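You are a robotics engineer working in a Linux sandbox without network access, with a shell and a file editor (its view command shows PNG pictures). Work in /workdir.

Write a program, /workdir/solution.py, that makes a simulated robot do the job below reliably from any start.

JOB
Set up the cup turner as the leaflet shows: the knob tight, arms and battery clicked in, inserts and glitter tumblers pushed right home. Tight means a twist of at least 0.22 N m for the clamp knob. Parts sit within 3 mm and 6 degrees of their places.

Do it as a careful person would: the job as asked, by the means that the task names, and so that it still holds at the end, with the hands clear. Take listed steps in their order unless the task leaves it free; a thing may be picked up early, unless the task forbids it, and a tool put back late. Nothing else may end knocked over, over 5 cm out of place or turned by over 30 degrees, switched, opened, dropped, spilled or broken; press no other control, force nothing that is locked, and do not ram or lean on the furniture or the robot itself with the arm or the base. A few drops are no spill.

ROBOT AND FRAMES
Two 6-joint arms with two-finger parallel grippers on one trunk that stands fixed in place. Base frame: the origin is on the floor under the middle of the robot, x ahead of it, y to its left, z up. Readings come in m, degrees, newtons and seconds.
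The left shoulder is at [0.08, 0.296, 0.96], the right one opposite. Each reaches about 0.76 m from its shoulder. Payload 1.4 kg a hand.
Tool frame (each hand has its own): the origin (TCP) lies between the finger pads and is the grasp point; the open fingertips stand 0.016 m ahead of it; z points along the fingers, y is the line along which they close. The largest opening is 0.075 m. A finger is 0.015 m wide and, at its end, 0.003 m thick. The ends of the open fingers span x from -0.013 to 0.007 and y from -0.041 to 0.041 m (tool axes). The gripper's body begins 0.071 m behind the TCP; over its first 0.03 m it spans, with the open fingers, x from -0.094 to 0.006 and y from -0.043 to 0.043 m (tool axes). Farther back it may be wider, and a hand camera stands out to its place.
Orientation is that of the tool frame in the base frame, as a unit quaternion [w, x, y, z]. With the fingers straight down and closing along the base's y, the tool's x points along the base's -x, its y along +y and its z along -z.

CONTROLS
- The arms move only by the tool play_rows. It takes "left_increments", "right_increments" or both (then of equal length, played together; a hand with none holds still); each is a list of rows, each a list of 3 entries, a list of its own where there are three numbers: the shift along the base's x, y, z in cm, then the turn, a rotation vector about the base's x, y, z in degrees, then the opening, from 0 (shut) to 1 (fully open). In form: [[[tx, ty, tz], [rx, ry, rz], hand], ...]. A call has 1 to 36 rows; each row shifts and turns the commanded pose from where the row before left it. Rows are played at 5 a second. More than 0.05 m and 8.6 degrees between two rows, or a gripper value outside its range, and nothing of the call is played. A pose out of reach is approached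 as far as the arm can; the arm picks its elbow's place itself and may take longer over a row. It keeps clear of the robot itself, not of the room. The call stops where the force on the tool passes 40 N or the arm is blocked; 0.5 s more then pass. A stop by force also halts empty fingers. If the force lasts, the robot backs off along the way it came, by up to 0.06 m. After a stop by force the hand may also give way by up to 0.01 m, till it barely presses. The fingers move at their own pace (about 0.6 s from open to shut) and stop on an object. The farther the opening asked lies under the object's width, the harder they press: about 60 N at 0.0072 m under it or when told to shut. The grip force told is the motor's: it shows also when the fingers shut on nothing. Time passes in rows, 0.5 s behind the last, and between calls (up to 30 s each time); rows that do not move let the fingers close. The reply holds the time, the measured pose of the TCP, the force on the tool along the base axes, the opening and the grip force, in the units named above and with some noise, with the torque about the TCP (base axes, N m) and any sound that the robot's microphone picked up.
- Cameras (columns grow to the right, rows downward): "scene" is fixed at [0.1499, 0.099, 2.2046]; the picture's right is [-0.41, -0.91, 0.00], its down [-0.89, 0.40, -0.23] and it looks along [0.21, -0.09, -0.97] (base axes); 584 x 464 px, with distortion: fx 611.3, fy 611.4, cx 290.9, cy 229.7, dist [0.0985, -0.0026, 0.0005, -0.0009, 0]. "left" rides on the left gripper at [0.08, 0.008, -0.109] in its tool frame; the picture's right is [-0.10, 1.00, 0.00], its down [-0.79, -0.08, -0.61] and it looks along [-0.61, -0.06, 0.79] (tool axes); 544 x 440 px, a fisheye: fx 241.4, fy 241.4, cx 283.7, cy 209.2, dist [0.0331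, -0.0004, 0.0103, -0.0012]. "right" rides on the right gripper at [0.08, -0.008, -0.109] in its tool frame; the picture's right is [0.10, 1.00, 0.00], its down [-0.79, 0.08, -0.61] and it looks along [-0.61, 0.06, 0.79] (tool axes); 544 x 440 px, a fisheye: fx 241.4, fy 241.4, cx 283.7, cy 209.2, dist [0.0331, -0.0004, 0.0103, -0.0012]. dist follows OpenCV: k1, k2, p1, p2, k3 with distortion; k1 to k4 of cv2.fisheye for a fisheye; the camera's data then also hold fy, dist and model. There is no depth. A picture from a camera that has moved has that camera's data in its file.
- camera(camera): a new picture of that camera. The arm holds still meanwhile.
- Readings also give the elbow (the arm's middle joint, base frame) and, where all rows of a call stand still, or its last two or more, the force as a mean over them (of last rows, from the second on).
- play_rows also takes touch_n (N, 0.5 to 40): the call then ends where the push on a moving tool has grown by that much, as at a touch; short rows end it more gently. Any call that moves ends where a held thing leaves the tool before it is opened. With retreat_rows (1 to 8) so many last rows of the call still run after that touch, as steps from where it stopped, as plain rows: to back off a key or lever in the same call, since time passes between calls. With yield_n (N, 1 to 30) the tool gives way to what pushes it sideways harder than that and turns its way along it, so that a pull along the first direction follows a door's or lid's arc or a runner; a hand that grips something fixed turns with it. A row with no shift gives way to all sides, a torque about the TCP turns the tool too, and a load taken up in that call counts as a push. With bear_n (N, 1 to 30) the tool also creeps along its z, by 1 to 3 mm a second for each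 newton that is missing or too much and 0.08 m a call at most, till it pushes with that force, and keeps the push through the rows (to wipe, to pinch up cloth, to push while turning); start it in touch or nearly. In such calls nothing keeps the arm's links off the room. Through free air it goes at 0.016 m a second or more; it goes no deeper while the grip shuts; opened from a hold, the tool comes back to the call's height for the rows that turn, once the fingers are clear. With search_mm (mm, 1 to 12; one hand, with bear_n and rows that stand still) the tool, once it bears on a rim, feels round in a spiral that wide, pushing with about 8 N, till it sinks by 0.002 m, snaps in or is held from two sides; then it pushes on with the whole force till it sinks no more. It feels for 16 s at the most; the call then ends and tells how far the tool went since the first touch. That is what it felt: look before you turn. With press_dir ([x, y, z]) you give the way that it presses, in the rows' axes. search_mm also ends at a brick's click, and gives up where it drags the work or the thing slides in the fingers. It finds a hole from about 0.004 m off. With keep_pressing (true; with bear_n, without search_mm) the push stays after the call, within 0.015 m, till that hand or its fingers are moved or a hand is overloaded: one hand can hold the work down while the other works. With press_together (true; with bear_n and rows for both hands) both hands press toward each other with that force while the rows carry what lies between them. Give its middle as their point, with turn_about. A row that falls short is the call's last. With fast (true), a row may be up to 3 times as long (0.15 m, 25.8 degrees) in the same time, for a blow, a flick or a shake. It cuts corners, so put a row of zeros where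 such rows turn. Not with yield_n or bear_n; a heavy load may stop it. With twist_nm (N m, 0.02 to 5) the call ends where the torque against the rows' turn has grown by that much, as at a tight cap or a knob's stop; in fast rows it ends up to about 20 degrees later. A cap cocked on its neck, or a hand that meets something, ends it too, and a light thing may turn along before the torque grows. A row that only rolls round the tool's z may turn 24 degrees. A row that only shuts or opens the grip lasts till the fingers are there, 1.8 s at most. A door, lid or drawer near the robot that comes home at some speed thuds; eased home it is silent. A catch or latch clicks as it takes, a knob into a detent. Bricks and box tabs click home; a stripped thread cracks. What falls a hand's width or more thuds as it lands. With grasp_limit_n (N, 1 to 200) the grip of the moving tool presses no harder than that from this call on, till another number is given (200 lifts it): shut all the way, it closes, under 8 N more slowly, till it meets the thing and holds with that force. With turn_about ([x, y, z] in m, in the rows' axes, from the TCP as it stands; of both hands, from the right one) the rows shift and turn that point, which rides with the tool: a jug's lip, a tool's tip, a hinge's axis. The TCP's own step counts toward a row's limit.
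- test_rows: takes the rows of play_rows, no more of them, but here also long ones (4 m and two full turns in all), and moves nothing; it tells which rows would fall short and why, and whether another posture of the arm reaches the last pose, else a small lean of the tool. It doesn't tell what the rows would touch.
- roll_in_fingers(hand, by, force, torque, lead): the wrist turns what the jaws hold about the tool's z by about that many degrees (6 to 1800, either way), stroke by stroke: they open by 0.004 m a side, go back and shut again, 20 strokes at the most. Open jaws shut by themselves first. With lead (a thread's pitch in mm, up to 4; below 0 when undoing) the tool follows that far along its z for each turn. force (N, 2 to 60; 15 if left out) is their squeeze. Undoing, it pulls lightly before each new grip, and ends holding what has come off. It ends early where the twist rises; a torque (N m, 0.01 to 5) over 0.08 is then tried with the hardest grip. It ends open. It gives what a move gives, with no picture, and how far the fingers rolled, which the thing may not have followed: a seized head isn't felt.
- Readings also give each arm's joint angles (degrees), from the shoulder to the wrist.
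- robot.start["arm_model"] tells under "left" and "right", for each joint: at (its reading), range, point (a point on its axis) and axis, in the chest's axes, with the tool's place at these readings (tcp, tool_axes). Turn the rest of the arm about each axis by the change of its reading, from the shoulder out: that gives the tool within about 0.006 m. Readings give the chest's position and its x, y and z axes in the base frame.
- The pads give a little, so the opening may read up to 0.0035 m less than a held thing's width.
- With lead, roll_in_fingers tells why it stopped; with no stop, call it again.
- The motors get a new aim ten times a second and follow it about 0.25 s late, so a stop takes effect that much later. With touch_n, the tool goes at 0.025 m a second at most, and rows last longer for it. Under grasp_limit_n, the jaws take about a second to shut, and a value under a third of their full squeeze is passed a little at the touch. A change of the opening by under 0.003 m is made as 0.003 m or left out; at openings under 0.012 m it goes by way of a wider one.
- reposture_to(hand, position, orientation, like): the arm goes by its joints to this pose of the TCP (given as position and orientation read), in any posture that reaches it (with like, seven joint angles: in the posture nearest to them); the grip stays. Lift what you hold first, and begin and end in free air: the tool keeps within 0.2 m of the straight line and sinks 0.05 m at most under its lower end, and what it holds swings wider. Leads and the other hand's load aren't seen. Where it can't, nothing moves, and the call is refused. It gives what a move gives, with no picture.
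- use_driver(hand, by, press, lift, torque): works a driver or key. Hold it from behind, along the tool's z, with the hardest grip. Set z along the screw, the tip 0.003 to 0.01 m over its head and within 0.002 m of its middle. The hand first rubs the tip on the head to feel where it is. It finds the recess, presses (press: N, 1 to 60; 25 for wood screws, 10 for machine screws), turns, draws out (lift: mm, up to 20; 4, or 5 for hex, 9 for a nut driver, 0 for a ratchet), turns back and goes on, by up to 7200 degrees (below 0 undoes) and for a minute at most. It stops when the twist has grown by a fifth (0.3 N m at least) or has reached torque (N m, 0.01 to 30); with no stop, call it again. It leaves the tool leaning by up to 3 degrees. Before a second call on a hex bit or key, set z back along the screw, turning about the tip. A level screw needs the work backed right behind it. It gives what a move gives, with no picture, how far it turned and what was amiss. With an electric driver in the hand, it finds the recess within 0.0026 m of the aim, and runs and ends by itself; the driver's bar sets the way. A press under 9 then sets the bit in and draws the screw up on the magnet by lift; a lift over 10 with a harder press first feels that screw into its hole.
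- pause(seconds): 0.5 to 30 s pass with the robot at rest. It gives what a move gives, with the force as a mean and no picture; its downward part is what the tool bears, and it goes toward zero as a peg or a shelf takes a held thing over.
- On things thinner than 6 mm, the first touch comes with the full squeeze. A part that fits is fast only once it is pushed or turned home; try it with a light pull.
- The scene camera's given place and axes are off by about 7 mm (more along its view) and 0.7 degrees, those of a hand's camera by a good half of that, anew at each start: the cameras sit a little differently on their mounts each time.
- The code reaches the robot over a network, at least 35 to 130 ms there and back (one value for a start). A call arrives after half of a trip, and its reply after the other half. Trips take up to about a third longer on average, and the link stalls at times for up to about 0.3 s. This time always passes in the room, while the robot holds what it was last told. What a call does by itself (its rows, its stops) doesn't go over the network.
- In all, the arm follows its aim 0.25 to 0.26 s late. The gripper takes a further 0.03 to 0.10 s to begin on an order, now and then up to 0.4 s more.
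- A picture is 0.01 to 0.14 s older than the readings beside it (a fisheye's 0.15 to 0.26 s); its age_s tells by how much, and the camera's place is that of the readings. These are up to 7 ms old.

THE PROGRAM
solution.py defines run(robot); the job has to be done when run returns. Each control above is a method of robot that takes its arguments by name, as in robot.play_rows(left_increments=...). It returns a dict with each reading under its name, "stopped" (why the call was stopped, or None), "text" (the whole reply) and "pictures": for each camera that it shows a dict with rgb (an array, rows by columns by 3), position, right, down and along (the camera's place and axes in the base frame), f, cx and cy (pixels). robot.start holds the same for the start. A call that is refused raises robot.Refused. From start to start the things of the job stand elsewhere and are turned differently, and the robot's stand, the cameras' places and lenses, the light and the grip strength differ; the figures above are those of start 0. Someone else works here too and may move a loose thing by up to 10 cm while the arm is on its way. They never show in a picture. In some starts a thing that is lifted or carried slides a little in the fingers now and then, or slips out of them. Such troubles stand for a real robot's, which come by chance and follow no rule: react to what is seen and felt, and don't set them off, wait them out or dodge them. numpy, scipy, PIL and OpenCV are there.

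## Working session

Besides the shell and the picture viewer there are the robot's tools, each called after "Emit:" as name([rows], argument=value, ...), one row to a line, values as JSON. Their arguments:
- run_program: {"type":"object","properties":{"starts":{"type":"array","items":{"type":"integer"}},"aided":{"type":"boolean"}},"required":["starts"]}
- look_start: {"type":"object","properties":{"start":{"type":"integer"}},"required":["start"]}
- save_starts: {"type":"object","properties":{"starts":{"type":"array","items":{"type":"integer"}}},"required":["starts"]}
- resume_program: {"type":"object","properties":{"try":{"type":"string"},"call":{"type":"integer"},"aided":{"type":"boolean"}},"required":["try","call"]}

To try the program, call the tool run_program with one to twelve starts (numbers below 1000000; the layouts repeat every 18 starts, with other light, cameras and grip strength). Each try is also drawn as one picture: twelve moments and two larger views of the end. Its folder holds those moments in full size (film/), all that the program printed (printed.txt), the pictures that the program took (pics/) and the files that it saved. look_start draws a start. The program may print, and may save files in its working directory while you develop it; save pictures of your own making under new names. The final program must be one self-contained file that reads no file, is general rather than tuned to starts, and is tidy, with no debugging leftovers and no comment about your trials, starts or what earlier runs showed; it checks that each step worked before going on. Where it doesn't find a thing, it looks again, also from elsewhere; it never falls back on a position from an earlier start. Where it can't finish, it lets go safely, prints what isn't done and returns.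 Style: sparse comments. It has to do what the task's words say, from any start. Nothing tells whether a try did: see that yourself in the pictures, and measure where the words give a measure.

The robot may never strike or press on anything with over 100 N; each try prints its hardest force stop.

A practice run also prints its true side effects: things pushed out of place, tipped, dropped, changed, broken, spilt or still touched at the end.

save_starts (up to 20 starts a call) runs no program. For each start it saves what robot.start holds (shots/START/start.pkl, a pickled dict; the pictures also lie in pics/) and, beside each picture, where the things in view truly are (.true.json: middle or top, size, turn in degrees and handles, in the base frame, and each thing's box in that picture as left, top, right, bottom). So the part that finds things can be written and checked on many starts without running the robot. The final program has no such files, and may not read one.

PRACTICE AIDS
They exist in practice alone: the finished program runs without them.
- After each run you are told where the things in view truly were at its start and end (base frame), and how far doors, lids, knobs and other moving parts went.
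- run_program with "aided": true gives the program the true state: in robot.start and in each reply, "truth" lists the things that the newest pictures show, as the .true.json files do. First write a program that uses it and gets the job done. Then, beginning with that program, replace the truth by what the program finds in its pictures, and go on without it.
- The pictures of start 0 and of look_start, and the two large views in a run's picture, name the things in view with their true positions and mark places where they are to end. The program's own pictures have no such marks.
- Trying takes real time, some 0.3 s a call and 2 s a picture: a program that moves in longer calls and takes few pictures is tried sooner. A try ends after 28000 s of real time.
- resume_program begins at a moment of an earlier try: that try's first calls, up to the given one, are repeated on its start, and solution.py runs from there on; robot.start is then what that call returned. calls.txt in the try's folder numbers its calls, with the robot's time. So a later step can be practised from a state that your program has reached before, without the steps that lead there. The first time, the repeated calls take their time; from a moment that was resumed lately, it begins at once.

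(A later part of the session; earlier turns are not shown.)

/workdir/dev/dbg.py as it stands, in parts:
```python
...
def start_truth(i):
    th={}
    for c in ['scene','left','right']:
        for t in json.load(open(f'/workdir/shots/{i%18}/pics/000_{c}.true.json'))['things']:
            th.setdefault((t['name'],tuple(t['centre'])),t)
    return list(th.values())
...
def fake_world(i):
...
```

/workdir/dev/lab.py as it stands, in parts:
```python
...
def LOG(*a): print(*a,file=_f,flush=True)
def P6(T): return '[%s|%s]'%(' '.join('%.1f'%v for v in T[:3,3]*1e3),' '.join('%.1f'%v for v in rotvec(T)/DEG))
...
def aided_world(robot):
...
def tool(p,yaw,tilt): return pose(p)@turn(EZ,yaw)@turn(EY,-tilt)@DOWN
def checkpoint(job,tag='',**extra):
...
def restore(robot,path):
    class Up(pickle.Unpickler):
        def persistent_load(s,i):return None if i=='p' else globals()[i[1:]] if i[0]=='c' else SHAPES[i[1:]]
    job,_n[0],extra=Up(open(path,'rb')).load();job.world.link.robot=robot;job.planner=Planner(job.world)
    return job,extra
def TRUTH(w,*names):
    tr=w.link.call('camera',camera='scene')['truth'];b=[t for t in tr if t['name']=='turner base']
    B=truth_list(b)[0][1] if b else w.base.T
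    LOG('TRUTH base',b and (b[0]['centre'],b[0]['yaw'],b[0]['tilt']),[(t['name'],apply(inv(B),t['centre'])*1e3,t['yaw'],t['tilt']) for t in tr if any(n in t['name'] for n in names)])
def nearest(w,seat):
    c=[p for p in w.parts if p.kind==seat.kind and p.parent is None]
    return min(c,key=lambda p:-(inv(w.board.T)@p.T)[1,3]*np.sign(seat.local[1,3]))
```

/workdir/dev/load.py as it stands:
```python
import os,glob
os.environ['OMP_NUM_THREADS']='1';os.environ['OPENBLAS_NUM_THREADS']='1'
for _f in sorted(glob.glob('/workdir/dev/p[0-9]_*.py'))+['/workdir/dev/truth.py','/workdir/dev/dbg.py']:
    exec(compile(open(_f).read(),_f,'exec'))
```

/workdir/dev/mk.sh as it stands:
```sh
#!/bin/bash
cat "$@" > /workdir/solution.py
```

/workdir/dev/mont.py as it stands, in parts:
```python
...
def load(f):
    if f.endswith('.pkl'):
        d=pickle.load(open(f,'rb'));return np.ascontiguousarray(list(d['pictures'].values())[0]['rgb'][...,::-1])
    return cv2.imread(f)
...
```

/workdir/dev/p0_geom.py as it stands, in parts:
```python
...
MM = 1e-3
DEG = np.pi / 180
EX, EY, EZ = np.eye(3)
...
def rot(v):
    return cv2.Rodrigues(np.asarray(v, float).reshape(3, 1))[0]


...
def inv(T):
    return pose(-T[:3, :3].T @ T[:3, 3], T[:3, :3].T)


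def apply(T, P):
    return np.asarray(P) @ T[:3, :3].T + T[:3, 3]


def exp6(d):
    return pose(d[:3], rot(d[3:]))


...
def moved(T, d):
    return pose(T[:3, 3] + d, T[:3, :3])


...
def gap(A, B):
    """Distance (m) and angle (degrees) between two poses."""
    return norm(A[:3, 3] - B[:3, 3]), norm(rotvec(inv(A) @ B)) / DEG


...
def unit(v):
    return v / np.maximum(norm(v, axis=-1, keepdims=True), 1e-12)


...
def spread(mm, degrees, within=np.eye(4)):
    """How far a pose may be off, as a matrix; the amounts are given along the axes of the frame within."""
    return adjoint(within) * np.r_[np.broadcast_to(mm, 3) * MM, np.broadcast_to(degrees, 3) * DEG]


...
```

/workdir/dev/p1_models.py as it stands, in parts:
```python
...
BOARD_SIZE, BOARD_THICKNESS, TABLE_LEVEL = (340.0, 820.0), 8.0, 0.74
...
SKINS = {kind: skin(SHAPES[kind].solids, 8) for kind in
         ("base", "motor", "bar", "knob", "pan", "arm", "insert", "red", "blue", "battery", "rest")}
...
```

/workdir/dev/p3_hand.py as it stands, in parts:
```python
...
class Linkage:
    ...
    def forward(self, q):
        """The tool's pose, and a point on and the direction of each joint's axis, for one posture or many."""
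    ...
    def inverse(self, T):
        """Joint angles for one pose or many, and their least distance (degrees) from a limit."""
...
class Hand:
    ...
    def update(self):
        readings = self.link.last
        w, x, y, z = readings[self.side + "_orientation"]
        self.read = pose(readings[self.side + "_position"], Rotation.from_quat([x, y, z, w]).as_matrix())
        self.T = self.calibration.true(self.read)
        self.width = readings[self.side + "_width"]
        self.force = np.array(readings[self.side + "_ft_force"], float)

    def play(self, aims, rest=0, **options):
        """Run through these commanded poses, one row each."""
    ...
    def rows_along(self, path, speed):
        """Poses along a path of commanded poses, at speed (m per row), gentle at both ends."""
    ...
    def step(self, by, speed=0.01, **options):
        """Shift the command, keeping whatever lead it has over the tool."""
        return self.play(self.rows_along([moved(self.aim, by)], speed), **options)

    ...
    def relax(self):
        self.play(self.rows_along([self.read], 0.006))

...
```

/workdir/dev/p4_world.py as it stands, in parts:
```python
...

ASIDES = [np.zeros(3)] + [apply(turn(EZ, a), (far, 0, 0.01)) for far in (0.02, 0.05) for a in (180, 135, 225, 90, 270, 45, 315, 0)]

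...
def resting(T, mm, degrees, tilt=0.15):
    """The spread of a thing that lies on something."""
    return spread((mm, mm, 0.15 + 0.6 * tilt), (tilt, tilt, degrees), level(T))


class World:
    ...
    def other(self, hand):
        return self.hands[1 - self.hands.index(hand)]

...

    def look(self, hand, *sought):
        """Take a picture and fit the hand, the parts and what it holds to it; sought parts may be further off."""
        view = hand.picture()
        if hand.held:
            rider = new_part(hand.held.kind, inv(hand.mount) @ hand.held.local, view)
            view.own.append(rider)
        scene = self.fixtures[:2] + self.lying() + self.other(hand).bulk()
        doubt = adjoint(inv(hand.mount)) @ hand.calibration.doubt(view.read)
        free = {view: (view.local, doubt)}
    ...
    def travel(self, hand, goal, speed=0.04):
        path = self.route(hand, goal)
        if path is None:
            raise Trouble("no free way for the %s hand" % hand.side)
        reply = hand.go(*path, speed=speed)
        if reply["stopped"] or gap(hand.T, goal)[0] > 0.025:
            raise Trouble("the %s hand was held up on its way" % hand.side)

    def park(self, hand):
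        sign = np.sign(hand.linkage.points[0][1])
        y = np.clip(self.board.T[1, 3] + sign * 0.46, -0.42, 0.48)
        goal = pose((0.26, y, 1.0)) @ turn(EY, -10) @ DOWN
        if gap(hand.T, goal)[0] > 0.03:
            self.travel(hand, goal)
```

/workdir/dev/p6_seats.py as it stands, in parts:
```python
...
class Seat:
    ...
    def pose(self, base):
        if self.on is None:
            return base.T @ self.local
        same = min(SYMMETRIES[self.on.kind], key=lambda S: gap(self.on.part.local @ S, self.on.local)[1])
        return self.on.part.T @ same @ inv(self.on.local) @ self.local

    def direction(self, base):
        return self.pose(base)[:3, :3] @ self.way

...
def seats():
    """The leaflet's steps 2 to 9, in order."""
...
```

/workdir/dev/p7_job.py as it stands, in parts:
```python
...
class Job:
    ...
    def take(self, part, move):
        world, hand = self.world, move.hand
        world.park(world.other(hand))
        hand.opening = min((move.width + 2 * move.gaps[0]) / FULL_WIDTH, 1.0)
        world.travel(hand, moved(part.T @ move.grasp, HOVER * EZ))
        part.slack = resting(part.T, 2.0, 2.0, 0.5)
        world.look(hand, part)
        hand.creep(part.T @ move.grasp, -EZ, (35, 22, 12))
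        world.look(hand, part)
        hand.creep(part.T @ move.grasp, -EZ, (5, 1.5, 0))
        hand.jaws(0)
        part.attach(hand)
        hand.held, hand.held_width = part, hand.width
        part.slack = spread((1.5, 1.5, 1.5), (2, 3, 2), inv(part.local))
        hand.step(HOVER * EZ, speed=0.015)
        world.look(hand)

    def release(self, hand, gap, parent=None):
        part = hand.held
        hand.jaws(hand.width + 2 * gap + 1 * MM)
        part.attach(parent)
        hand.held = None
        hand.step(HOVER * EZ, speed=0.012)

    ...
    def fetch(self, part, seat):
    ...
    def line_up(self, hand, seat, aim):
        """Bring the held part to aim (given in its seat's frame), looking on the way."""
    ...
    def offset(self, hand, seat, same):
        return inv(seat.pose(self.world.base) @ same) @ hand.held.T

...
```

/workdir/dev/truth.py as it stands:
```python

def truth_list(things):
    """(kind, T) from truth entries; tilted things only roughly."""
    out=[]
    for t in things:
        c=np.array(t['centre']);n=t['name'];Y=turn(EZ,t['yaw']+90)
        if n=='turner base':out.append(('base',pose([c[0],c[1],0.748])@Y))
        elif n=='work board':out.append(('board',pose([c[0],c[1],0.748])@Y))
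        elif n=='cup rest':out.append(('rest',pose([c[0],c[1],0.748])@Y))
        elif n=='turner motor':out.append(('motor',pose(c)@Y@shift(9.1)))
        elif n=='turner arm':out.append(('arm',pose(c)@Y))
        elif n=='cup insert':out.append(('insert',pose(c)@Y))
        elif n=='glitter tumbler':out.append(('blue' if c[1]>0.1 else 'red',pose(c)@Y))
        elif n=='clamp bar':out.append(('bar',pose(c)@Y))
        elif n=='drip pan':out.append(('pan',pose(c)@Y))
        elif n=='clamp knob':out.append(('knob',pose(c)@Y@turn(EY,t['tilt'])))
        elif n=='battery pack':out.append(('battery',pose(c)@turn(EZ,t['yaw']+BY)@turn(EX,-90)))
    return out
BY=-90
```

```bash
cd /workdir; python3 dev/show.py runs/016_start15 247 999 1 | cut -c1-330
```

```text
 #325 t503 play l 3 [409.9 109.8 824.1] F [-2.2 0.7 0.3] w14.6 g57
OFF [-44.0 -0.8 -4.0|-0.3 -1.0 -0.6]
 #326 t504 play l 3 [412.1 109.7 823. ] F [-4.1 1.1 0.3] w14.6 g57
OFF [-41.8 -1.0 -5.0|-0.2 -0.9 -0.4]
TRUTH base ([0.433, 0.046, 0.807], -88.0, 0) [('turner arm', ([-32.7, 65.2, 69. ]), -88.0, 91), ('turner arm', ([ -89.1, -173. , 12. ]), -89.0, 90)]
 #328 t513 play l 1 {'bear_n': 6, 'search_mm': 3, 'press_dir': [1.0, 0.03, -0.01]} [416.8 115.5 821.2] F [-1.3 -0.9 0. ] w14.6 g57 stopped in row 1 (left hand): it sank and bears again, or is held from two sides
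 TEXT ['the left tool went since the first touch: [0.0044, 0.0045, 0.0005]']
OFF [-37.0 5.8 -1.3|1.3 7.6 -2.2]
TRUTH base ([0.439, 0.049, 0.807], -91.0, 0) [('turner arm', ([-36.1, 65.4, 69. ]), -91.0, 83), ('turner arm', ([ -85.9, -180.5, 12. ]), -89.0, 90)]
 #330 t515 play l 3 [421.2 114.7 821.5] F [-5.1 0.7 0.5] w14.6 g57
OFF [-32.6 4.7 -1.3|1.1 7.0 -2.0]
TRUTH base ([0.439, 0.049, 0.807], -91.0, 0) [('turner arm', ([-33.1, 65.4, 70. ]), -91.0, 83), ('turner arm', ([ -85.9, -180.5, 12. ]), -89.0, 90)]
 #332 t516 play l 3 [421.5 115.5 820.1] F [-6.1 1.1 -0.2] w14.6 g57
OFF [-32.2 5.6 -2.2|1.3 7.9 -2.2]
TRUTH base ([0.439, 0.049, 0.807], -91.0, 0) [('turner arm', ([-33.2, 66.4, 69. ]), -91.0, 82), ('turner arm', ([ -85.9, -180.5, 12. ]), -89.0, 90)]
 #334 t517 play l 3 [421.7 116. 821. ] F [-6.4 1.3 0.7] w14.6 g57
OFF [-32.0 6.1 -0.9|1.5 8.4 -2.1]
TRUTH base ([0.439, 0.049, 0.807], -91.0, 0) [('turner arm', ([-33.2, 66.4, 69. ]), -91.0, 82), ('turner arm', ([ -85.9, -180.5, 12. ]), -89.0, 90)]
 #336 t519 play l 3 [421.9 116.3 820.9] F [-7.2 0.7 1.3] w14.6 g57
OFF [-31.8 6.4 -0.5|1.5 9.1 -2.2]
TRUTH base ([0.439, 0.049, 0.807], -91.0, 0) [('turner arm', ([-33.2, 66.4, 69. ]), -92.0, 81), ('turner arm', ([ -85.9, -180.5, 12. ]), -89.0, 90)]
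 #338 t520 play l 3 [422.1 116.6 819.6] F [-7.7 0.2 1.2] w14.6 g57
OFF [-31.5 6.8 -1.5|1.6 9.7 -2.3]
TRUTH base ([0.439, 0.049, 0.807], -91.0, 0) [('turner arm', ([-33.2, 67.4, 68. ]), -92.0, 80), ('turner arm', ([ -85.9, -180.5, 12. ]), -89.0, 90)]
 #340 t521 play l 3 [422.3 116.9 818.9] F [-8.4 1.7 1.9] w14.6 g57
OFF [-31.2 7.1 -1.6|1.7 10.5 -2.4]
TRUTH base ([0.44, 0.049, 0.807], -91.0, 0) [('turner arm', ([-34.2, 67.4, 68. ]), -92.0, 80), ('turner arm', ([ -86.9, -180.5, 12. ]), -89.0, 90)]
 #342 t522 play l 3 [424.2 118.1 816.8] F [-7.1 1.1 -1.5] w14.6 g57
OFF [-29.3 8.2 -3.6|1.8 10.7 -2.3]
TRUTH base ([0.44, 0.049, 0.807], -91.0, 0) [('turner arm', ([-32.2, 68.4, 65. ]), -92.0, 79), ('turner arm', ([ -86.9, -180.5, 12. ]), -89.0, 90)]
 #344 t524 play l 3 [428.3 119.3 816.7] F [-6. 2.7 -3.9] w14.6 g57
OFF [-25.1 9.2 -3.8|2.0 10.5 -2.1]
TRUTH base ([0.44, 0.049, 0.807], -91.0, 0) [('turner arm', ([-28.2, 70.5, 65. ]), -92.0, 80), ('turner arm', ([ -86.9, -180.5, 12. ]), -89.0, 90)]
 #346 t525 play l 3 [431. 119.4 816.1] F [-7.2 2.6 -4. ] w14.6 g57
OFF [-22.4 9.2 -4.3|2.2 10.5 -2.1]
TRUTH base ([0.44, 0.049, 0.807], -91.0, 0) [('turner arm', ([-25.2, 70.6, 64. ]), -92.0, 80), ('turner arm', ([ -86.9, -180.5, 12. ]), -89.0, 90)]
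 #348 t526 play l 3 [434. 120. 815.9] F [-6.6 2.7 -4.7] w14.6 g57
OFF [-19.4 9.7 -4.5|2.3 10.6 -2.1]
TRUTH base ([0.44, 0.049, 0.807], -92.0, 0) [('turner arm', ([-23.5, 71.2, 64. ]), -92.0, 79), ('turner arm', ([ -83.7, -182. , 12. ]), -89.0, 90)]
 #350 t528 play l 3 [438.8 121. 815.3] F [-7.4 3.3 -3.5] w14.6 g56
OFF [-14.5 10.5 -5.1|2.3 10.5 -2.0]
TRUTH base ([0.442, 0.05, 0.807], -92.0, 0) [('turner arm', ([-21.5, 71.3, 63. ]), -92.0, 79), ('turner arm', ([ -85.7, -183.1, 12. ]), -89.0, 90)]
 #352 t529 play l 3 [440.2 121.3 815.6] F [-7.2 3.2 -6.8] w14.6 g58
OFF [-13.1 10.9 -4.6|2.6 10.8 -2.1]
TRUTH base ([0.442, 0.05, 0.807], -92.0, 0) [('turner arm', ([-19.5, 71.4, 64. ]), -92.0, 79), ('turner arm', ([ -85.7, -183.1, 12. ]), -89.0, 90)]
CHECKPOINT 353 pushed
```

```bash
cd /workdir
python3 - <<'EOF'
s=open('dev/p4_world.py').read()
s=s.replace('''    def look(self''','''    def lodgings(self, kind, T):
        """How a part that stands like T can lie at that place: flat, or tipped over the board's edge."""
        local, half = inv(self.board.T) @ T, np.array(BOARD_SIZE) * MM / 2
        points = SKINS[kind] @ local[:3, :3].T
        points = points[points[:, 2] < points[:, 2].min() + 6 * MM] @ np.swapaxes(LEANS, 1, 2)
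        floor = np.where((np.abs(points[..., :2] + local[:2, 3]) < half).all(2), 0, -BOARD_THICKNESS * MM)
        height = (floor - points[..., 2]).max(1)
        outward = unit(np.r_[np.sign(local[:2, 3]) * (np.abs(local[:2, 3]) > half - 0.03), 0])
        choices = {0, np.argmin(height + 0.012 * LEANS[:, 2] @ outward)}
        return [self.board.T @ pose((*local[:2, 3], height[k]), LEANS[k] @ local[:3, :3]) for k in sorted(choices)]

    def look(self''',1)
s=s.replace('''ASIDES =''','''LEANS = np.array([rot((a * DEG, b * DEG, 0)) for a, b in sorted(itertools.product(range(-22, 23, 2), repeat=2), key=norm)])
ASIDES =''',1)
open('dev/p4_world.py','w').write(s)
EOF
cat > tmp/t2.py <<'EOF'
exec(open('/workdir/dev/load.py').read())
for i in range(18):
    w=fake_world(i);tr=[t for t in start_truth(i) if t['name'] in('drip pan','clamp bar','battery pack')]
    out=[]
    for t in tr:
        k,T=truth_list([t])[0];t0=time.time()
        L=w.lodgings(k,T)
        if len(L)>1 or t['tilt'] not in (0,90):out.append('%s z%.0f t%d: '%(k,t['centre'][2]*1e3,t['tilt'])+' '.join('z%.0f t%.0f'%(A[2,3]*1e3,gap(A,T)[1]) for A in L))
    print(i,out,'%.2f'%(time.time()-t0))
EOF
python3 tmp/t2.py
```

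```text
0 ['pan z754 t8: z756 t0 z754 t10', 'bar z753 t0: z753 t0 z756 t22'] 0.00
1 ['pan z756 t0: z756 t0 z757 t8'] 0.00
2 ['pan z756 t0: z756 t0 z758 t20', 'pan z754 t7: z756 t0 z755 t6', 'battery z763 t90: z763 t0 z765 t22'] 0.01
3 ['battery z761 t98: z763 t0 z761 t18'] 0.01
4 ['pan z756 t0: z756 t0 z757 t8', 'bar z753 t0: z753 t0 z755 t10', 'battery z763 t90: z763 t0 z765 t14'] 0.01
5 ['pan z756 t0: z756 t0 z758 t8', 'pan z756 t8: z756 t0 z757 t8'] 0.00
6 ['pan z756 t0: z756 t0 z758 t8', 'pan z756 t0: z756 t0 z758 t12', 'bar z751 t17: z753 t0 z752 t22'] 0.00
7 ['pan z756 t9: z756 t0 z757 t10', 'battery z762 t85: z763 t0 z761 t20'] 0.00
8 ['pan z756 t8: z756 t0 z756 t8'] 0.00
9 ['battery z761 t110: z763 t0 z762 t22'] 0.00
10 ['pan z755 t7: z756 t0 z755 t8', 'battery z760 t81: z763 t0 z759 t12'] 0.00
11 ['pan z756 t8: z756 t0 z756 t8', 'pan z755 t11: z756 t0 z754 t12', 'bar z753 t0: z753 t0 z757 t20'] 0.00
12 ['pan z756 t8: z756 t0 z756 t8'] 0.00
13 ['pan z756 t11: z756 t0 z756 t10', 'bar z753 t0: z753 t0 z754 t22', 'battery z763 t90: z763 t0 z766 t16'] 0.00
14 ['pan z756 t0: z756 t0 z758 t8', 'pan z756 t0: z756 t0 z757 t16', 'bar z753 t0: z753 t0 z755 t16'] 0.00
15 ['pan z756 t8: z756 t0 z756 t8', 'battery z761 t96: z763 t0 z761 t20'] 0.00
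16 ['pan z756 t9: z756 t0 z756 t8'] 0.00
17 ['pan z756 t0: z756 t0 z757 t8'] 0.00
```

```bash
cd /workdir; python3 - <<'EOF'
s=open('dev/p7_job.py').read()
s=s.replace("part.slack = resting(part.T, 2.0, 2.0, 0.5)","part.slack = resting(part.T, 2.0, 2.0, 0.5 if abs(part.T[2, :3]).max() > 0.999 else 2.5)")
open('dev/p7_job.py','w').write(s)
EOF
cat > tmp/e9.py <<'EOF'

def run(robot):
    job,x=restore(robot,'/workdir/runs/013_start15/ck_210.pkl');w=job.world;L,R=w.hands;base=w.base;_n[0]=232
    w.link.last=robot.start;L.update();L.aim=L.read;L.opening=1.0
    w.travel(L,tool((0.40,0.1,0.92),0,20));base.slack=resting(base.T,2,2);w.look(L,base)
    for p in w.parts:
        if p.kind in('pan','battery') and p.T[1,3]<0:p.T=w.lodgings(p.kind,p.T)[-1]
    for seat in job.seats[4:7]:
        part=nearest(w,seat)
        move=job.fetch(part,seat);h=move.hand
        same=inv(seat.pose(base))@move.place.T;same[:3,3]=0
        def off(k=2):
            o=job.offset(h,seat,same);LOG('OFF',P6(o));return o[k,3]*1e3
        if seat.kind=='pan':
            job.line_up(h,seat,pose((seat.engaged+0.002)*EZ)@same);off()
            h.step(-(off()+2)*MM*EZ,speed=0.003);off()
            h.relax()
        else:
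            job.line_up(h,seat,pose(-(seat.engaged+0.003)*EX)@same);off()
            checkpoint(job,seat.kind,side=h.side,same=same,move=(move.grasp,move.gaps))
            way=seat.direction(base)
            h.step(way*0.003,speed=0.003);off()
            h.step(way*0.003,speed=0.003);d=off(0);TRUTH(w,'turner arm')
            if d<-16:
                h.play([h.aim],bear_n=6,search_mm=3,press_dir=way.tolist());off();TRUTH(w,'turner arm')
            for k in range(12):
                h.step(way*0.003,speed=0.003);off();TRUTH(w,'turner arm')
                if abs(h.force@way)>22:break
            checkpoint(job,'pushed',side=h.side,same=same,move=(move.grasp,move.gaps))
            break
        job.release(h,move.gaps[1],base);seat.part=part;part.local=seat.local@same;part.slack=spread(1,1.5);w.look(h,base,part)
        TRUTH(w,seat.kind)
EOF
dev/mk.sh dev/p[0-7]*.py dev/truth.py dev/lab.py tmp/e9.py
```

```text
(no output)
```

Emit:
resume_program(try="013_start15", call=232, aided=true)

```text
start 15: the program ran to its end; ended at 514 s after 111 calls; force stops 0; side effects: turner arm1 is still touched; turner motor1 is still touched; picture: runs/017_start15/film.png
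truly, at the start (base frame, m): turner base middle [0.433, 0.044, 0.807], turned -89.0 degrees; turner motor middle [0.494, 0.231, 0.779], turned -89.0 degrees; drip pan middle [0.434, 0.434, 0.756], turned -51.0 degrees; cup insert middle [0.325, 0.32, 0.778], turned -89.0 degrees; glitter tumbler middle [0.45, -0.233, 0.783], turned -89.0 degrees; turner motor middle [0.487, -0.123, 0.779], turned 1.0 degrees; drip pan middle [0.39, -0.374, 0.756], turned 3.0 degrees; cup insert middle [0.339, -0.236, 0.778], turned -89.0 degrees; glitter tumbler middle [0.436, 0.322, 0.783], turned -89.0 degrees; clamp bar middle [0.287, 0.086, 0.753], turned -89.0 degrees; turner arm middle [0.341, 0.214, 0.76], turned -89.0 degrees; turner arm middle [0.35, -0.13, 0.76], turned -89.0 degrees; clamp knob middle [0.311, -0.071, 0.758], turned 97.0 degrees; battery pack middle [0.245, -0.147, 0.761], turned -179.0 degrees; work board middle [0.418, 0.044, 0.744], turned -89.0 degrees; cup rest middle [0.405, -0.234, 0.753], turned -89.0 degrees
truly, at the end (base frame, m): turner base middle [0.434, 0.046, 0.807], turned -89.0 degrees; turner motor middle [0.486, 0.115, 0.811], turned -89.0 degrees; drip pan middle [0.401, 0.113, 0.774], turned -89.0 degrees; cup insert middle [0.326, 0.32, 0.778], turned -89.0 degrees; glitter tumbler middle [0.45, -0.233, 0.783], turned -89.0 degrees; turner motor middle [0.488, 0.019, 0.811], turned -89.0 degrees; drip pan middle [0.403, 0.018, 0.774], turned 91.0 degrees; cup insert middle [0.339, -0.236, 0.778], turned -89.0 degrees; glitter tumbler middle [0.436, 0.322, 0.783], turned -89.0 degrees; clamp bar middle [0.496, 0.067, 0.847], turned -89.0 degrees; turner arm middle [0.41, 0.115, 0.825], turned -91.0 degrees; turner arm middle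 [0.35, -0.13, 0.76], turned -89.0 degrees; clamp knob middle [0.496, 0.067, 0.862], turned 78.0 degrees; battery pack middle [0.245, -0.147, 0.761], turned -179.0 degrees; work board middle [0.418, 0.044, 0.744], turned -89.0 degrees; cup rest middle [0.391, 0.321, 0.753], turned -89.0 degrees
```

```bash
cd /workdir; python3 dev/show.py runs/017_start15 0 999 0 | cut -c1-250 | sed "s/, ('turner arm', (\[ *-[0-9.]*, -1[0-9][0-9].*//"; grep held runs/017_start15/log.txt
```

```text
MOVE pan 5.257603300064114 [('left', (0.058), ((0.008), (0.008)))]
OFF [-0.8 0.2 5.0|-0.3 -0.1 -0.1]  < #256 F [-1.7 1.4 -0.2] w56.8 g55
OFF [-0.8 0.2 5.0|-0.3 -0.1 -0.1]
OFF [1.4 0.1 -0.6|0.1 -0.2 -0.2]  < #257 F [-5.6 3.3 3.6] w56.8 g55
TRUTH base ([0.433, 0.046, 0.807], -88.0, 0) [('drip pan', ([-30.6, 68.1, 25. ]), -89.0, 0), ('drip pan', ([ -57.6, -418.2, 8. ]), 3.0, 8)]
MOVE pan 5.385377772310229 [('right', (0.058), ((0.008), (0.008)))]
OFF [0.1 0.5 3.6|-0.2 -0.1 0.2]  < #285 F [-2.5 -1.2 0.1] w57.1 g57
OFF [0.1 0.5 3.6|-0.2 -0.1 0.2]
OFF [1.1 0.2 2.7|0.0 -0.1 0.1]  < #286 F [0.6 2. 7.1] w57.1 g57
TRUTH base ([0.433, 0.046, 0.807], -88.0, 0) [('drip pan', ([-30.6, 68.1, 25. ]), -89.0, 0), ('drip pan', ([-32. , -27.9, 25. ]), 91.0, 0)]
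MOVE arm 5.478326707772949 [('left', (0.024), ((0.008), (0.008)))]
OFF [-20.4 0.4 0.9|0.0 0.0 -0.3]  < #314 F [-1.6 0.3 1. ] w23.2 g57
CHECKPOINT 314 arm
OFF [-17.4 0.7 -0.1|0.2 0.0 -0.2]  < #315 F [-2.8 0.8 0.5] w23.2 g57
OFF [-17.0 1.0 0.3|0.4 0.6 -0.3]  < #316 F [-3.8 1.8 2.4] w23.2 g57
TRUTH base ([0.433, 0.046, 0.807], -88.0, 0) [('turner arm', ([-30.6, 68.1, 72. ]), -89.0, 89)
 #318 t498 play l 1 {'bear_n': 6, 'search_mm': 3, 'press_dir': [1.0, 0.02, -0.01]} [447.2 113.5 827.1] F [-2.3 0.8 -0.8] w23.2 g57 stopped in row 1 (left hand): it sank and bears again, or is held from two sides
 TEXT ['the left tool went since the first touch: [0.0091, 0.0007, 0.0012]']
OFF [-8.3 1.7 4.6|-0.3 5.0 -0.7]
TRUTH base ([0.434, 0.046, 0.807], -89.0, 0) [('turner arm', ([-23.8, 68.4, 76. ]), -89.0, 85)
OFF [-7.8 1.8 4.8|-0.2 5.4 -0.6]  < #320 F [-6.5 2.5 0.9] w23.2 g57
TRUTH base ([0.434, 0.046, 0.807], -89.0, 0) [('turner arm', ([-23.8, 68.4, 76. ]), -89.0, 85)
OFF [-7.7 2.0 4.9|-0.2 5.9 -0.6]  < #322 F [-7.7 2.8 3.1] w23.2 g57
TRUTH base ([0.434, 0.046, 0.807], -89.0, 0) [('turner arm', ([-23.8, 68.4, 77. ]), -89.0, 85)
OFF [-7.3 2.4 5.3|-0.2 6.8 -0.6]  < #324 F [-11.8 3.1 5.9] w23.2 g57
TRUTH base ([0.434, 0.046, 0.807], -89.0, 0) [('turner arm', ([-23.8, 68.4, 77. ]), -89.0, 84)
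OFF [-7.2 2.4 5.5|-0.1 7.2 -0.6]  < #326 F [-9.5 2.2 6.3] w23.2 g57
TRUTH base ([0.434, 0.046, 0.807], -89.0, 0) [('turner arm', ([-23.8, 68.4, 77. ]), -89.0, 84)
OFF [-6.6 2.5 6.2|-0.3 8.0 -0.6]  < #328 F [-10.3 0.8 6. ] w23.2 g57
TRUTH base ([0.434, 0.046, 0.807], -89.0, 0) [('turner arm', ([-23.8, 68.4, 77. ]), -90.0, 84)
OFF [-6.3 2.6 6.5|-0.0 8.7 -0.6]  < #330 F [-10.3 0.6 6.8] w23.2 g57
TRUTH base ([0.434, 0.046, 0.807], -89.0, 0) [('turner arm', ([-23.8, 68.4, 77. ]), -90.0, 84)
OFF [-5.6 2.7 6.8|0.0 9.2 -0.7]  < #332 F [-11.8 1.4 8.2] w23.2 g57
TRUTH base ([0.434, 0.046, 0.807], -89.0, 0) [('turner arm', ([-22.8, 68.4, 77. ]), -90.0, 84)
OFF [-5.1 3.2 7.1|-0.1 10.1 -0.8]  < #334 F [-14.3 1.2 10.1] w23.2 g57
TRUTH base ([0.434, 0.046, 0.807], -89.0, 0) [('turner arm', ([-22.8, 68.4, 77. ]), -90.0, 84)
OFF [-5.0 3.4 7.5|-0.1 10.5 -1.1]  < #336 F [-13.8 0.7 10.5] w23.2 g57
TRUTH base ([0.434, 0.046, 0.807], -89.0, 0) [('turner arm', ([-22.8, 68.4, 77. ]), -90.0, 84)
OFF [-4.5 3.6 7.7|-0.1 11.2 -1.2]  < #338 F [-13.7 1.6 11.7] w23.2 g57
TRUTH base ([0.434, 0.046, 0.807], -89.0, 0) [('turner arm', ([-22.8, 69.4, 77. ]), -90.0, 84)
OFF [-4.1 3.8 8.1|-0.1 12.0 -1.3]  < #340 F [-14.6 0.3 12.7] w23.2 g57
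TRUTH base ([0.434, 0.046, 0.807], -89.0, 0) [('turner arm', ([-22.8, 69.4, 76. ]), -91.0, 85)
OFF [-3.6 3.7 8.6|-0.1 12.5 -1.4]  < #342 F [-16.4 0.9 12.3] w23.2 g57
TRUTH base ([0.434, 0.046, 0.807], -89.0, 0) [('turner arm', ([-22.8, 69.4, 77. ]), -91.0, 85)
CHECKPOINT 343 pushed
   held q0.52 moved [-0.5 -1.5 0.8|-0.0 -0.3 -0.2]
   held q0.52 moved [-0.2 0.2 -3.7|0.4 -1.2 -0.1]
   held q0.53 moved [0.0 0.0 -0.1|-0.0 -0.0 0.0]
   held q0.51 moved [-0.5 -0.4 0.8|-0.8 0.4 -0.0]
   held q0.50 moved [-0.5 0.1 0.3|0.5 0.9 -0.2]
   held q0.52 moved [0.2 0.1 0.1|-0.1 -0.0 0.1]
   held q0.52 moved [0.3 -0.1 1.2|-0.6 1.0 -0.2]
   held q0.55 moved [0.2 0.0 -0.0|0.0 -0.9 0.4]
   held q0.53 moved [-2.2 0.2 0.8|-0.8 -0.1 -0.1]
  #318 t498 play l 1 {'bear_n': 6, 'search_mm': 3, 'press_dir': [1.0, 0.02, -0.01]} [447.2 113.5 827.1] F [-2.3  0.8 -0.8] M [-0.24, -0.21, -0.02] w23.2 g57 stopped in row 1 (left hand): it sank and bears again, or is held from two sides; the commanded pose is now the measured one 
     TEXT ['the left tool went since the first touch: [0.0091, 0.0007, 0.0012]', 'stopped in row 1 (left hand): it sank and bears again, or is held from two sides; the commanded pose is now the measured one']
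```

```bash
cd /workdir
cat > tmp/e10.py <<'EOF'

def run(robot):
    job,x=restore(robot,'/workdir/runs/017_start15/ck_343.pkl');w=job.world;L,R=w.hands;base=w.base;h=L;same=x['same'];seat=job.seats[6];part=h.held
    D=[]
    def rec(h):D.append((h.side,h.linkage.inverse(h.aim)[0],h.linkage.inverse(h.read)[0],h.read,np.r_[h.force,w.link.last[h.side+'_torque']],h.linkage.forward(h.linkage.inverse(h.read)[0])))
    for k in range(9):
        h.play([moved(h.aim,-0.004*EX)],rest=3);rec(h)
    h.play(h.rows_along([h.read],0.004),rest=3);rec(h);A=h.aim
    for d in [(0,8,0,0,0,0),(0,-8,0,0,0,0),(0,0,4,0,0,0),(0,0,-4,0,0,0),(0,0,0,3,0,0),(0,0,0,-3,0,0),(0,0,0,0,0,4),(0,0,0,0,0,-4),(0,0,0,0,3,0),(0,0,0,0,-3,0)]:
        d=np.array(d,float);h.play(h.rows_along([pose(A[:3,3]+d[:3]*MM,rot(d[3:]*DEG)@A[:3,:3])],0.004),rest=3);rec(h)
    rng=np.random.default_rng(0);A=R.aim
    for k in range(20):
        R.play(R.rows_along([A@exp6(np.r_[rng.normal(size=3)*0.01,rng.normal(size=3)*0.06])],0.02),rest=3);rec(R)
    pickle.dump(D,open('D.pkl','wb'))
EOF
dev/mk.sh dev/p[0-7]*.py dev/truth.py dev/lab.py tmp/e10.py
```

```text
(no output)
```

Emit:
resume_program(try="017_start15", call=343, aided=true)

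```text
start 15: the program ran to its end; ended at 587 s after 40 calls; force stops 0; side effects: turner arm1 is still touched; turner motor1 is still touched; picture: runs/018_start15/film.png
truly, at the start (base frame, m): turner base middle [0.433, 0.044, 0.807], turned -89.0 degrees; turner motor middle [0.494, 0.231, 0.779], turned -89.0 degrees; drip pan middle [0.434, 0.434, 0.756], turned -51.0 degrees; cup insert middle [0.325, 0.32, 0.778], turned -89.0 degrees; glitter tumbler middle [0.45, -0.233, 0.783], turned -89.0 degrees; turner motor middle [0.487, -0.123, 0.779], turned 1.0 degrees; drip pan middle [0.39, -0.374, 0.756], turned 3.0 degrees; cup insert middle [0.339, -0.236, 0.778], turned -89.0 degrees; glitter tumbler middle [0.436, 0.322, 0.783], turned -89.0 degrees; clamp bar middle [0.287, 0.086, 0.753], turned -89.0 degrees; turner arm middle [0.341, 0.214, 0.76], turned -89.0 degrees; turner arm middle [0.35, -0.13, 0.76], turned -89.0 degrees; clamp knob middle [0.311, -0.071, 0.758], turned 97.0 degrees; battery pack middle [0.245, -0.147, 0.761], turned -179.0 degrees; work board middle [0.418, 0.044, 0.744], turned -89.0 degrees; cup rest middle [0.405, -0.234, 0.753], turned -89.0 degrees
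truly, at the end (base frame, m): turner base middle [0.442, 0.052, 0.807], turned -92.0 degrees; turner motor middle [0.498, 0.117, 0.811], turned -92.0 degrees; drip pan middle [0.413, 0.121, 0.773], turned -92.0 degrees; cup insert middle [0.326, 0.32, 0.778], turned -89.0 degrees; glitter tumbler middle [0.45, -0.233, 0.783], turned -89.0 degrees; turner motor middle [0.494, 0.021, 0.811], turned -92.0 degrees; drip pan middle [0.409, -0.33, 0.756], turned 14.0 degrees; cup insert middle [0.339, -0.236, 0.778], turned -89.0 degrees; glitter tumbler middle [0.437, 0.322, 0.783], turned -89.0 degrees; clamp bar middle [0.505, 0.069, 0.847], turned -93.0 degrees; turner arm middle [0.424, 0.119, 0.82], turned -91.0 degrees; turner arm middle [0.35, -0.13, 0.76], turned -89.0 degrees; clamp knob middle [0.505, 0.069, 0.862], turned 74.0 degrees; battery pack middle [0.245, -0.147, 0.761], turned -179.0 degrees; work board middle [0.419, 0.044, 0.744], turned -89.0 degrees; cup rest middle [0.392, 0.321, 0.753], turned -89.0 degrees
```

```bash
cd /workdir; cat > tmp/k3.py <<'EOF'
import pickle,numpy as np,sys
np.set_printoptions(precision=2,suppress=True,linewidth=200)
D=pickle.load(open(sys.argv[1],'rb'))
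for side in('left','right'):
    X=[];Y=[]
    for s,qa,q,T,W,(_,P,A) in D:
        if s==side:
            J=np.vstack([np.cross(A,T[:3,3]-P).T,A.T]);X.append(qa-q);Y.append(-J.T@W)
    X=np.array(X);Y=np.array(Y)
    print(side,'dq range',np.degrees(X.min(0)),np.degrees(X.max(0)))
    for j in range(6):
        c=np.polyfit(X[:,j],Y[:,j],1);print(j,c,'res %.2f'%np.std(Y[:,j]-np.polyval(c,X[:,j])))
EOF
python3 tmp/k3.py runs/018_start15/D.pkl; python3 dev/show.py runs/018_start15 0 363 2 | cut -c1-120
```

```text
left dq range [  0.68  -2.72   4.25 -10.96   1.34  -0.12] [ 1.43 -2.07  5.41 -2.82  4.13  2.61]
0 [271.39  -6.02] res 0.32
1 [213.4   10.54] res 1.33
2 [182.13 -14.59] res 1.01
3 [5.39 0.5 ] res 0.74
4 [11.32 -0.15] res 0.14
5 [ 6.34 -0.14] res 0.07
right dq range [ -8.15 -46.05  -0.41 -12.31 -18.73 -70.24] [ 0.01  0.06 55.25  0.71  0.44  0.4 ]
0 [ 0.31 -0.07] res 0.16
1 [-0.84 -0.03] res 0.32
2 [ 1.35 -0.06] res 0.73
3 [-5.39 -0.06] res 0.53
4 [0.09 0.06] res 0.11
5 [ 0.1  -0.01] res 0.07
 #344 t515 play l 4 [459.6 118.8 827. ] F [-5.6 -1.4 10.5] M [-0.28, -0.19, 0.04] w23.2 g57
 #345 t517 play l 4 [459.3 118.5 827. ] F [-3.8 -1.5 9.5] M [-0.26, -0.08, 0.01] w23.2 g57
 #346 t518 play l 4 [459.1 118.5 826.9] F [-2.6 -0.8 9. ] M [-0.14, 0.05, -0.01] w23.2 g57
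 #347 t520 play l 4 [459.2 118.4 826.7] F [-3.1 -1.6 7.9] M [-0.12, 0.02, -0.03] w23.2 g57
 #348 t521 play l 4 [460. 118.2 826.7] F [ 0.1 -1.9 5.7] M [-0.06, 0.05, -0.07] w23.2 g58
 #349 t522 play l 4 [462.1 117.8 826.7] F [ 1. -1.7 3.2] M [-0.05, 0.03, -0.03] w23.2 g57
 #350 t524 play l 4 [461.8 117.1 826.7] F [ 2.7 -1.1 2.1] M [-0.04, 0.09, -0.04] w23.2 g57
 #351 t525 play l 4 [461.4 116.3 826.5] F [ 3.4 -1.3 -0.8] M [-0.01, 0.09, -0.05] w23.2 g57
 #352 t527 play l 4 [459.4 116. 826.7] F [ 3.8 -1.3 -0.6] M [-0.07, 0.02, -0.02] w23.2 g57
 #353 t529 play l 8 [463.9 118.2 827.5] F [-8.2 0.8 1.2] M [-0.22, -0.53, -0.05] w23.2 g57
 #354 t531 play l 7 [463. 119.9 826.7] F [-7.8 -2.8 0.7] M [0.27, -0.48, -0.12] w23.2 g57
 #355 t533 play l 9 [462.4 114.8 828. ] F [-7.2 6. 1.9] M [-0.57, -0.5, -0.06] w23.2 g57
 #356 t535 play l 7 [462.7 118.2 828.1] F [ 0.9 -3.4 -4.3] M [-0.16, -0.34, -0.08] w23.2 g57
 #357 t537 play l 7 [462.4 118.5 825.9] F [-3.2 -0.6 8.6] M [-0.25, -0.51, -0.06] w23.2 g57
 #358 t539 play l 7 [462.4 115.6 827.8] F [-7.4 4.6 2.1] M [-0.72, -0.47, -0.1] w23.2 g57
 #359 t541 play l 8 [462.6 119. 826.5] F [-0.5 -4.3 1.8] M [0.35, -0.33, -0.07] w23.2 g57
 #360 t544 play l 8 [463.1 117.5 827.7] F [-3.5 1.9 1.7] M [-0.53, -0.58, -0.33] w23.2 g57
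 #361 t546 play l 10 [462.2 119. 826.7] F [-1.5 -1.5 1.7] M [0.04, -0.06, 0.05] w23.2 g57
 #362 t548 play l 8 [464.3 118.5 828.5] F [ 0. -2.8 4.5] M [-0.16, -0.68, -0.35] w23.2 g57
 #363 t551 play l 8 [463.2 118.1 825.9] F [ 0.4 -0.9 2.7] M [-0.1, 0.02, -0.1] w23.2 g57
```

```bash
cd /workdir
cat > tmp/e11.py <<'EOF'

def run(robot):
    w=aided_world(robot);D=[];rng=np.random.default_rng(0)
    def rec(h):D.append((h.side,h.linkage.inverse(h.aim)[0],h.linkage.inverse(h.read)[0],h.read,np.r_[h.force,w.link.last[h.side+'_torque']],h.linkage.forward(h.linkage.inverse(h.read)[0])))
    for h,y in zip(w.hands,(60,-60)):
        w.park(w.other(h));w.look(h)
        T=tool(apply(w.base.T,(-0.03,y*MM,0.06)),0,10);h.opening=0.3;w.travel(h,T);w.look(h)
        h.step(-0.04*EZ,speed=0.004);A=h.aim
        for k in range(24):
            d=rng.uniform(-1,1,6)*(8,8,4,2.5,2.5,4)
            h.play(h.rows_along([pose(A[:3,3]+d[:3]*MM,rot(d[3:]*DEG)@A[:3,:3])],0.008),rest=4);rec(h)
        h.step(0.06*EZ)
    pickle.dump(D,open('D.pkl','wb'))
EOF
dev/mk.sh dev/p[0-7]*.py dev/truth.py dev/lab.py tmp/e11.py
```

```text
(no output)
```

Emit:
run_program(starts=[15,1], aided=true)

```text
start 15: the program ran to its end; ended at 131 s after 71 calls; force stops 0; side effects: none; picture: runs/019_start15/film.png
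truly, at the start (base frame, m): turner base middle [0.433, 0.044, 0.807], turned -89.0 degrees; turner motor middle [0.494, 0.231, 0.779], turned -89.0 degrees; drip pan middle [0.434, 0.434, 0.756], turned -51.0 degrees; cup insert middle [0.325, 0.32, 0.778], turned -89.0 degrees; glitter tumbler middle [0.45, -0.233, 0.783], turned -89.0 degrees; turner motor middle [0.487, -0.123, 0.779], turned 1.0 degrees; drip pan middle [0.39, -0.374, 0.756], turned 3.0 degrees; cup insert middle [0.339, -0.236, 0.778], turned -89.0 degrees; glitter tumbler middle [0.436, 0.322, 0.783], turned -89.0 degrees; clamp bar middle [0.287, 0.086, 0.753], turned -89.0 degrees; turner arm middle [0.341, 0.214, 0.76], turned -89.0 degrees; turner arm middle [0.35, -0.13, 0.76], turned -89.0 degrees; clamp knob middle [0.311, -0.071, 0.758], turned 97.0 degrees; battery pack middle [0.245, -0.147, 0.761], turned -179.0 degrees; work board middle [0.418, 0.044, 0.744], turned -89.0 degrees; cup rest middle [0.405, -0.234, 0.753], turned -89.0 degrees
truly, at the end (base frame, m): turner base middle [0.434, 0.044, 0.807], turned -89.0 degrees; turner motor middle [0.495, 0.231, 0.779], turned -89.0 degrees; drip pan middle [0.434, 0.434, 0.756], turned -51.0 degrees; cup insert middle [0.325, 0.32, 0.778], turned -89.0 degrees; glitter tumbler middle [0.45, -0.233, 0.783], turned -89.0 degrees; turner motor middle [0.487, -0.123, 0.779], turned 1.0 degrees; drip pan middle [0.39, -0.374, 0.756], turned 3.0 degrees; cup insert middle [0.339, -0.236, 0.778], turned -89.0 degrees; glitter tumbler middle [0.436, 0.322, 0.783], turned -89.0 degrees; clamp bar middle [0.287, 0.086, 0.753], turned -89.0 degrees; turner arm middle [0.341, 0.214, 0.76], turned -89.0 degrees; turner arm middle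 [0.35, -0.13, 0.76], turned -89.0 degrees; clamp knob middle [0.311, -0.071, 0.758], turned 97.0 degrees; battery pack middle [0.244, -0.147, 0.761], turned -179.0 degrees; work board middle [0.418, 0.044, 0.744], turned -89.0 degrees; cup rest middle [0.405, -0.235, 0.753], turned -89.0 degrees

start 1: the program ran to its end; ended at 130 s after 71 calls; force stops 1, the hardest at 46 N; side effects: none; picture: runs/019_start1/film.png
truly, at the start (base frame, m): turner base middle [0.382, 0.047, 0.807], turned -90.0 degrees; turner motor middle [0.446, 0.233, 0.779], turned -90.0 degrees; drip pan middle [0.319, 0.454, 0.756], turned 38.0 degrees; cup insert middle [0.278, 0.324, 0.778], turned -90.0 degrees; glitter tumbler middle [0.394, -0.231, 0.783], turned -90.0 degrees; turner motor middle [0.433, -0.121, 0.779], turned 0.0 degrees; drip pan middle [0.377, -0.326, 0.756], turned -104.0 degrees; cup insert middle [0.283, -0.232, 0.778], turned -90.0 degrees; glitter tumbler middle [0.389, 0.325, 0.783], turned -90.0 degrees; clamp bar middle [0.221, 0.107, 0.753], turned 88.0 degrees; turner arm middle [0.293, 0.218, 0.76], turned -90.0 degrees; turner arm middle [0.296, -0.125, 0.76], turned -90.0 degrees; clamp knob middle [0.2, -0.107, 0.758], turned 155.0 degrees; battery pack middle [0.502, -0.329, 0.763], turned 9.0 degrees; cup rest middle [0.349, -0.231, 0.753], turned -90.0 degrees; work board middle [0.367, 0.047, 0.744], turned -90.0 degrees
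truly, at the end (base frame, m): turner base middle [0.383, 0.047, 0.807], turned -90.0 degrees; turner motor middle [0.484, 0.279, 0.779], turned -87.0 degrees; drip pan middle [0.319, 0.454, 0.756], turned 38.0 degrees; cup insert middle [0.279, 0.324, 0.778], turned -90.0 degrees; glitter tumbler middle [0.394, -0.231, 0.783], turned -90.0 degrees; turner motor middle [0.433, -0.121, 0.779], turned 0.0 degrees; drip pan middle [0.377, -0.326, 0.756], turned -104.0 degrees; cup insert middle [0.283, -0.232, 0.778], turned -90.0 degrees; glitter tumbler middle [0.39, 0.325, 0.783], turned -90.0 degrees; clamp bar middle [0.221, 0.107, 0.753], turned 88.0 degrees; turner arm middle [0.293, 0.218, 0.76], turned -90.0 degrees; turner arm middle [0.296, -0.126, 0.76], turned -90.0 degrees; clamp knob middle [0.2, -0.107, 0.758], turned 155.0 degrees; battery pack middle [0.502, -0.329, 0.763], turned 9.0 degrees; work board middle [0.367, 0.047, 0.744], turned -90.0 degrees; cup rest middle [0.349, -0.231, 0.753], turned -90.0 degrees
```

```bash
cd /workdir; for r in runs/019*; do python3 tmp/k3.py $r/D.pkl; done
```

```text
left dq range [-0.32  0.   -0.02 -5.04 -0.59 -3.96] [0.45 1.88 1.3  0.   2.74 1.63]
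0 [239.86   0.39] res 0.43
1 [163.75   5.41] res 1.11
2 [139.59   3.16] res 1.21
3 [ 8.97 -0.31] res 0.37
4 [12.06  0.07] res 0.13
5 [9.3  0.02] res 0.05
right dq range [-0.18  1.07  0.68 -5.72 -0.47 -0.8 ] [ 0.34  1.92  1.76 -1.67  2.78  1.48]
0 [204.76   0.2 ] res 0.47
1 [123.48   7.44] res 0.52
2 [-21.     5.63] res 0.59
3 [16.83  0.36] res 0.27
4 [14.1  -0.02] res 0.13
5 [7.09 0.04] res 0.04
left dq range [-0.18  1.27  0.18 -5.04 -0.6  -3.99] [ 0.66  1.84  1.09 -1.09  2.84  1.5 ]
0 [226.39  -0.17] res 0.33
1 [135.11   6.58] res 0.52
2 [45.2   4.33] res 0.70
3 [17.32  0.2 ] res 0.23
4 [10.28  0.06] res 0.12
5 [ 9.4 -0. ] res 0.04
right dq range [-0.21  1.08 -0.02 -4.53 -0.18 -0.78] [0.29 1.88 1.57 0.23 2.84 1.24]
0 [218.28  -0.01] res 0.45
1 [175.79   5.85] res 1.10
2 [68.9   3.84] res 0.73
3 [15.1   0.03] res 0.39
4 [13.14 -0.04] res 0.10
5 [9.76 0.01] res 0.06
```

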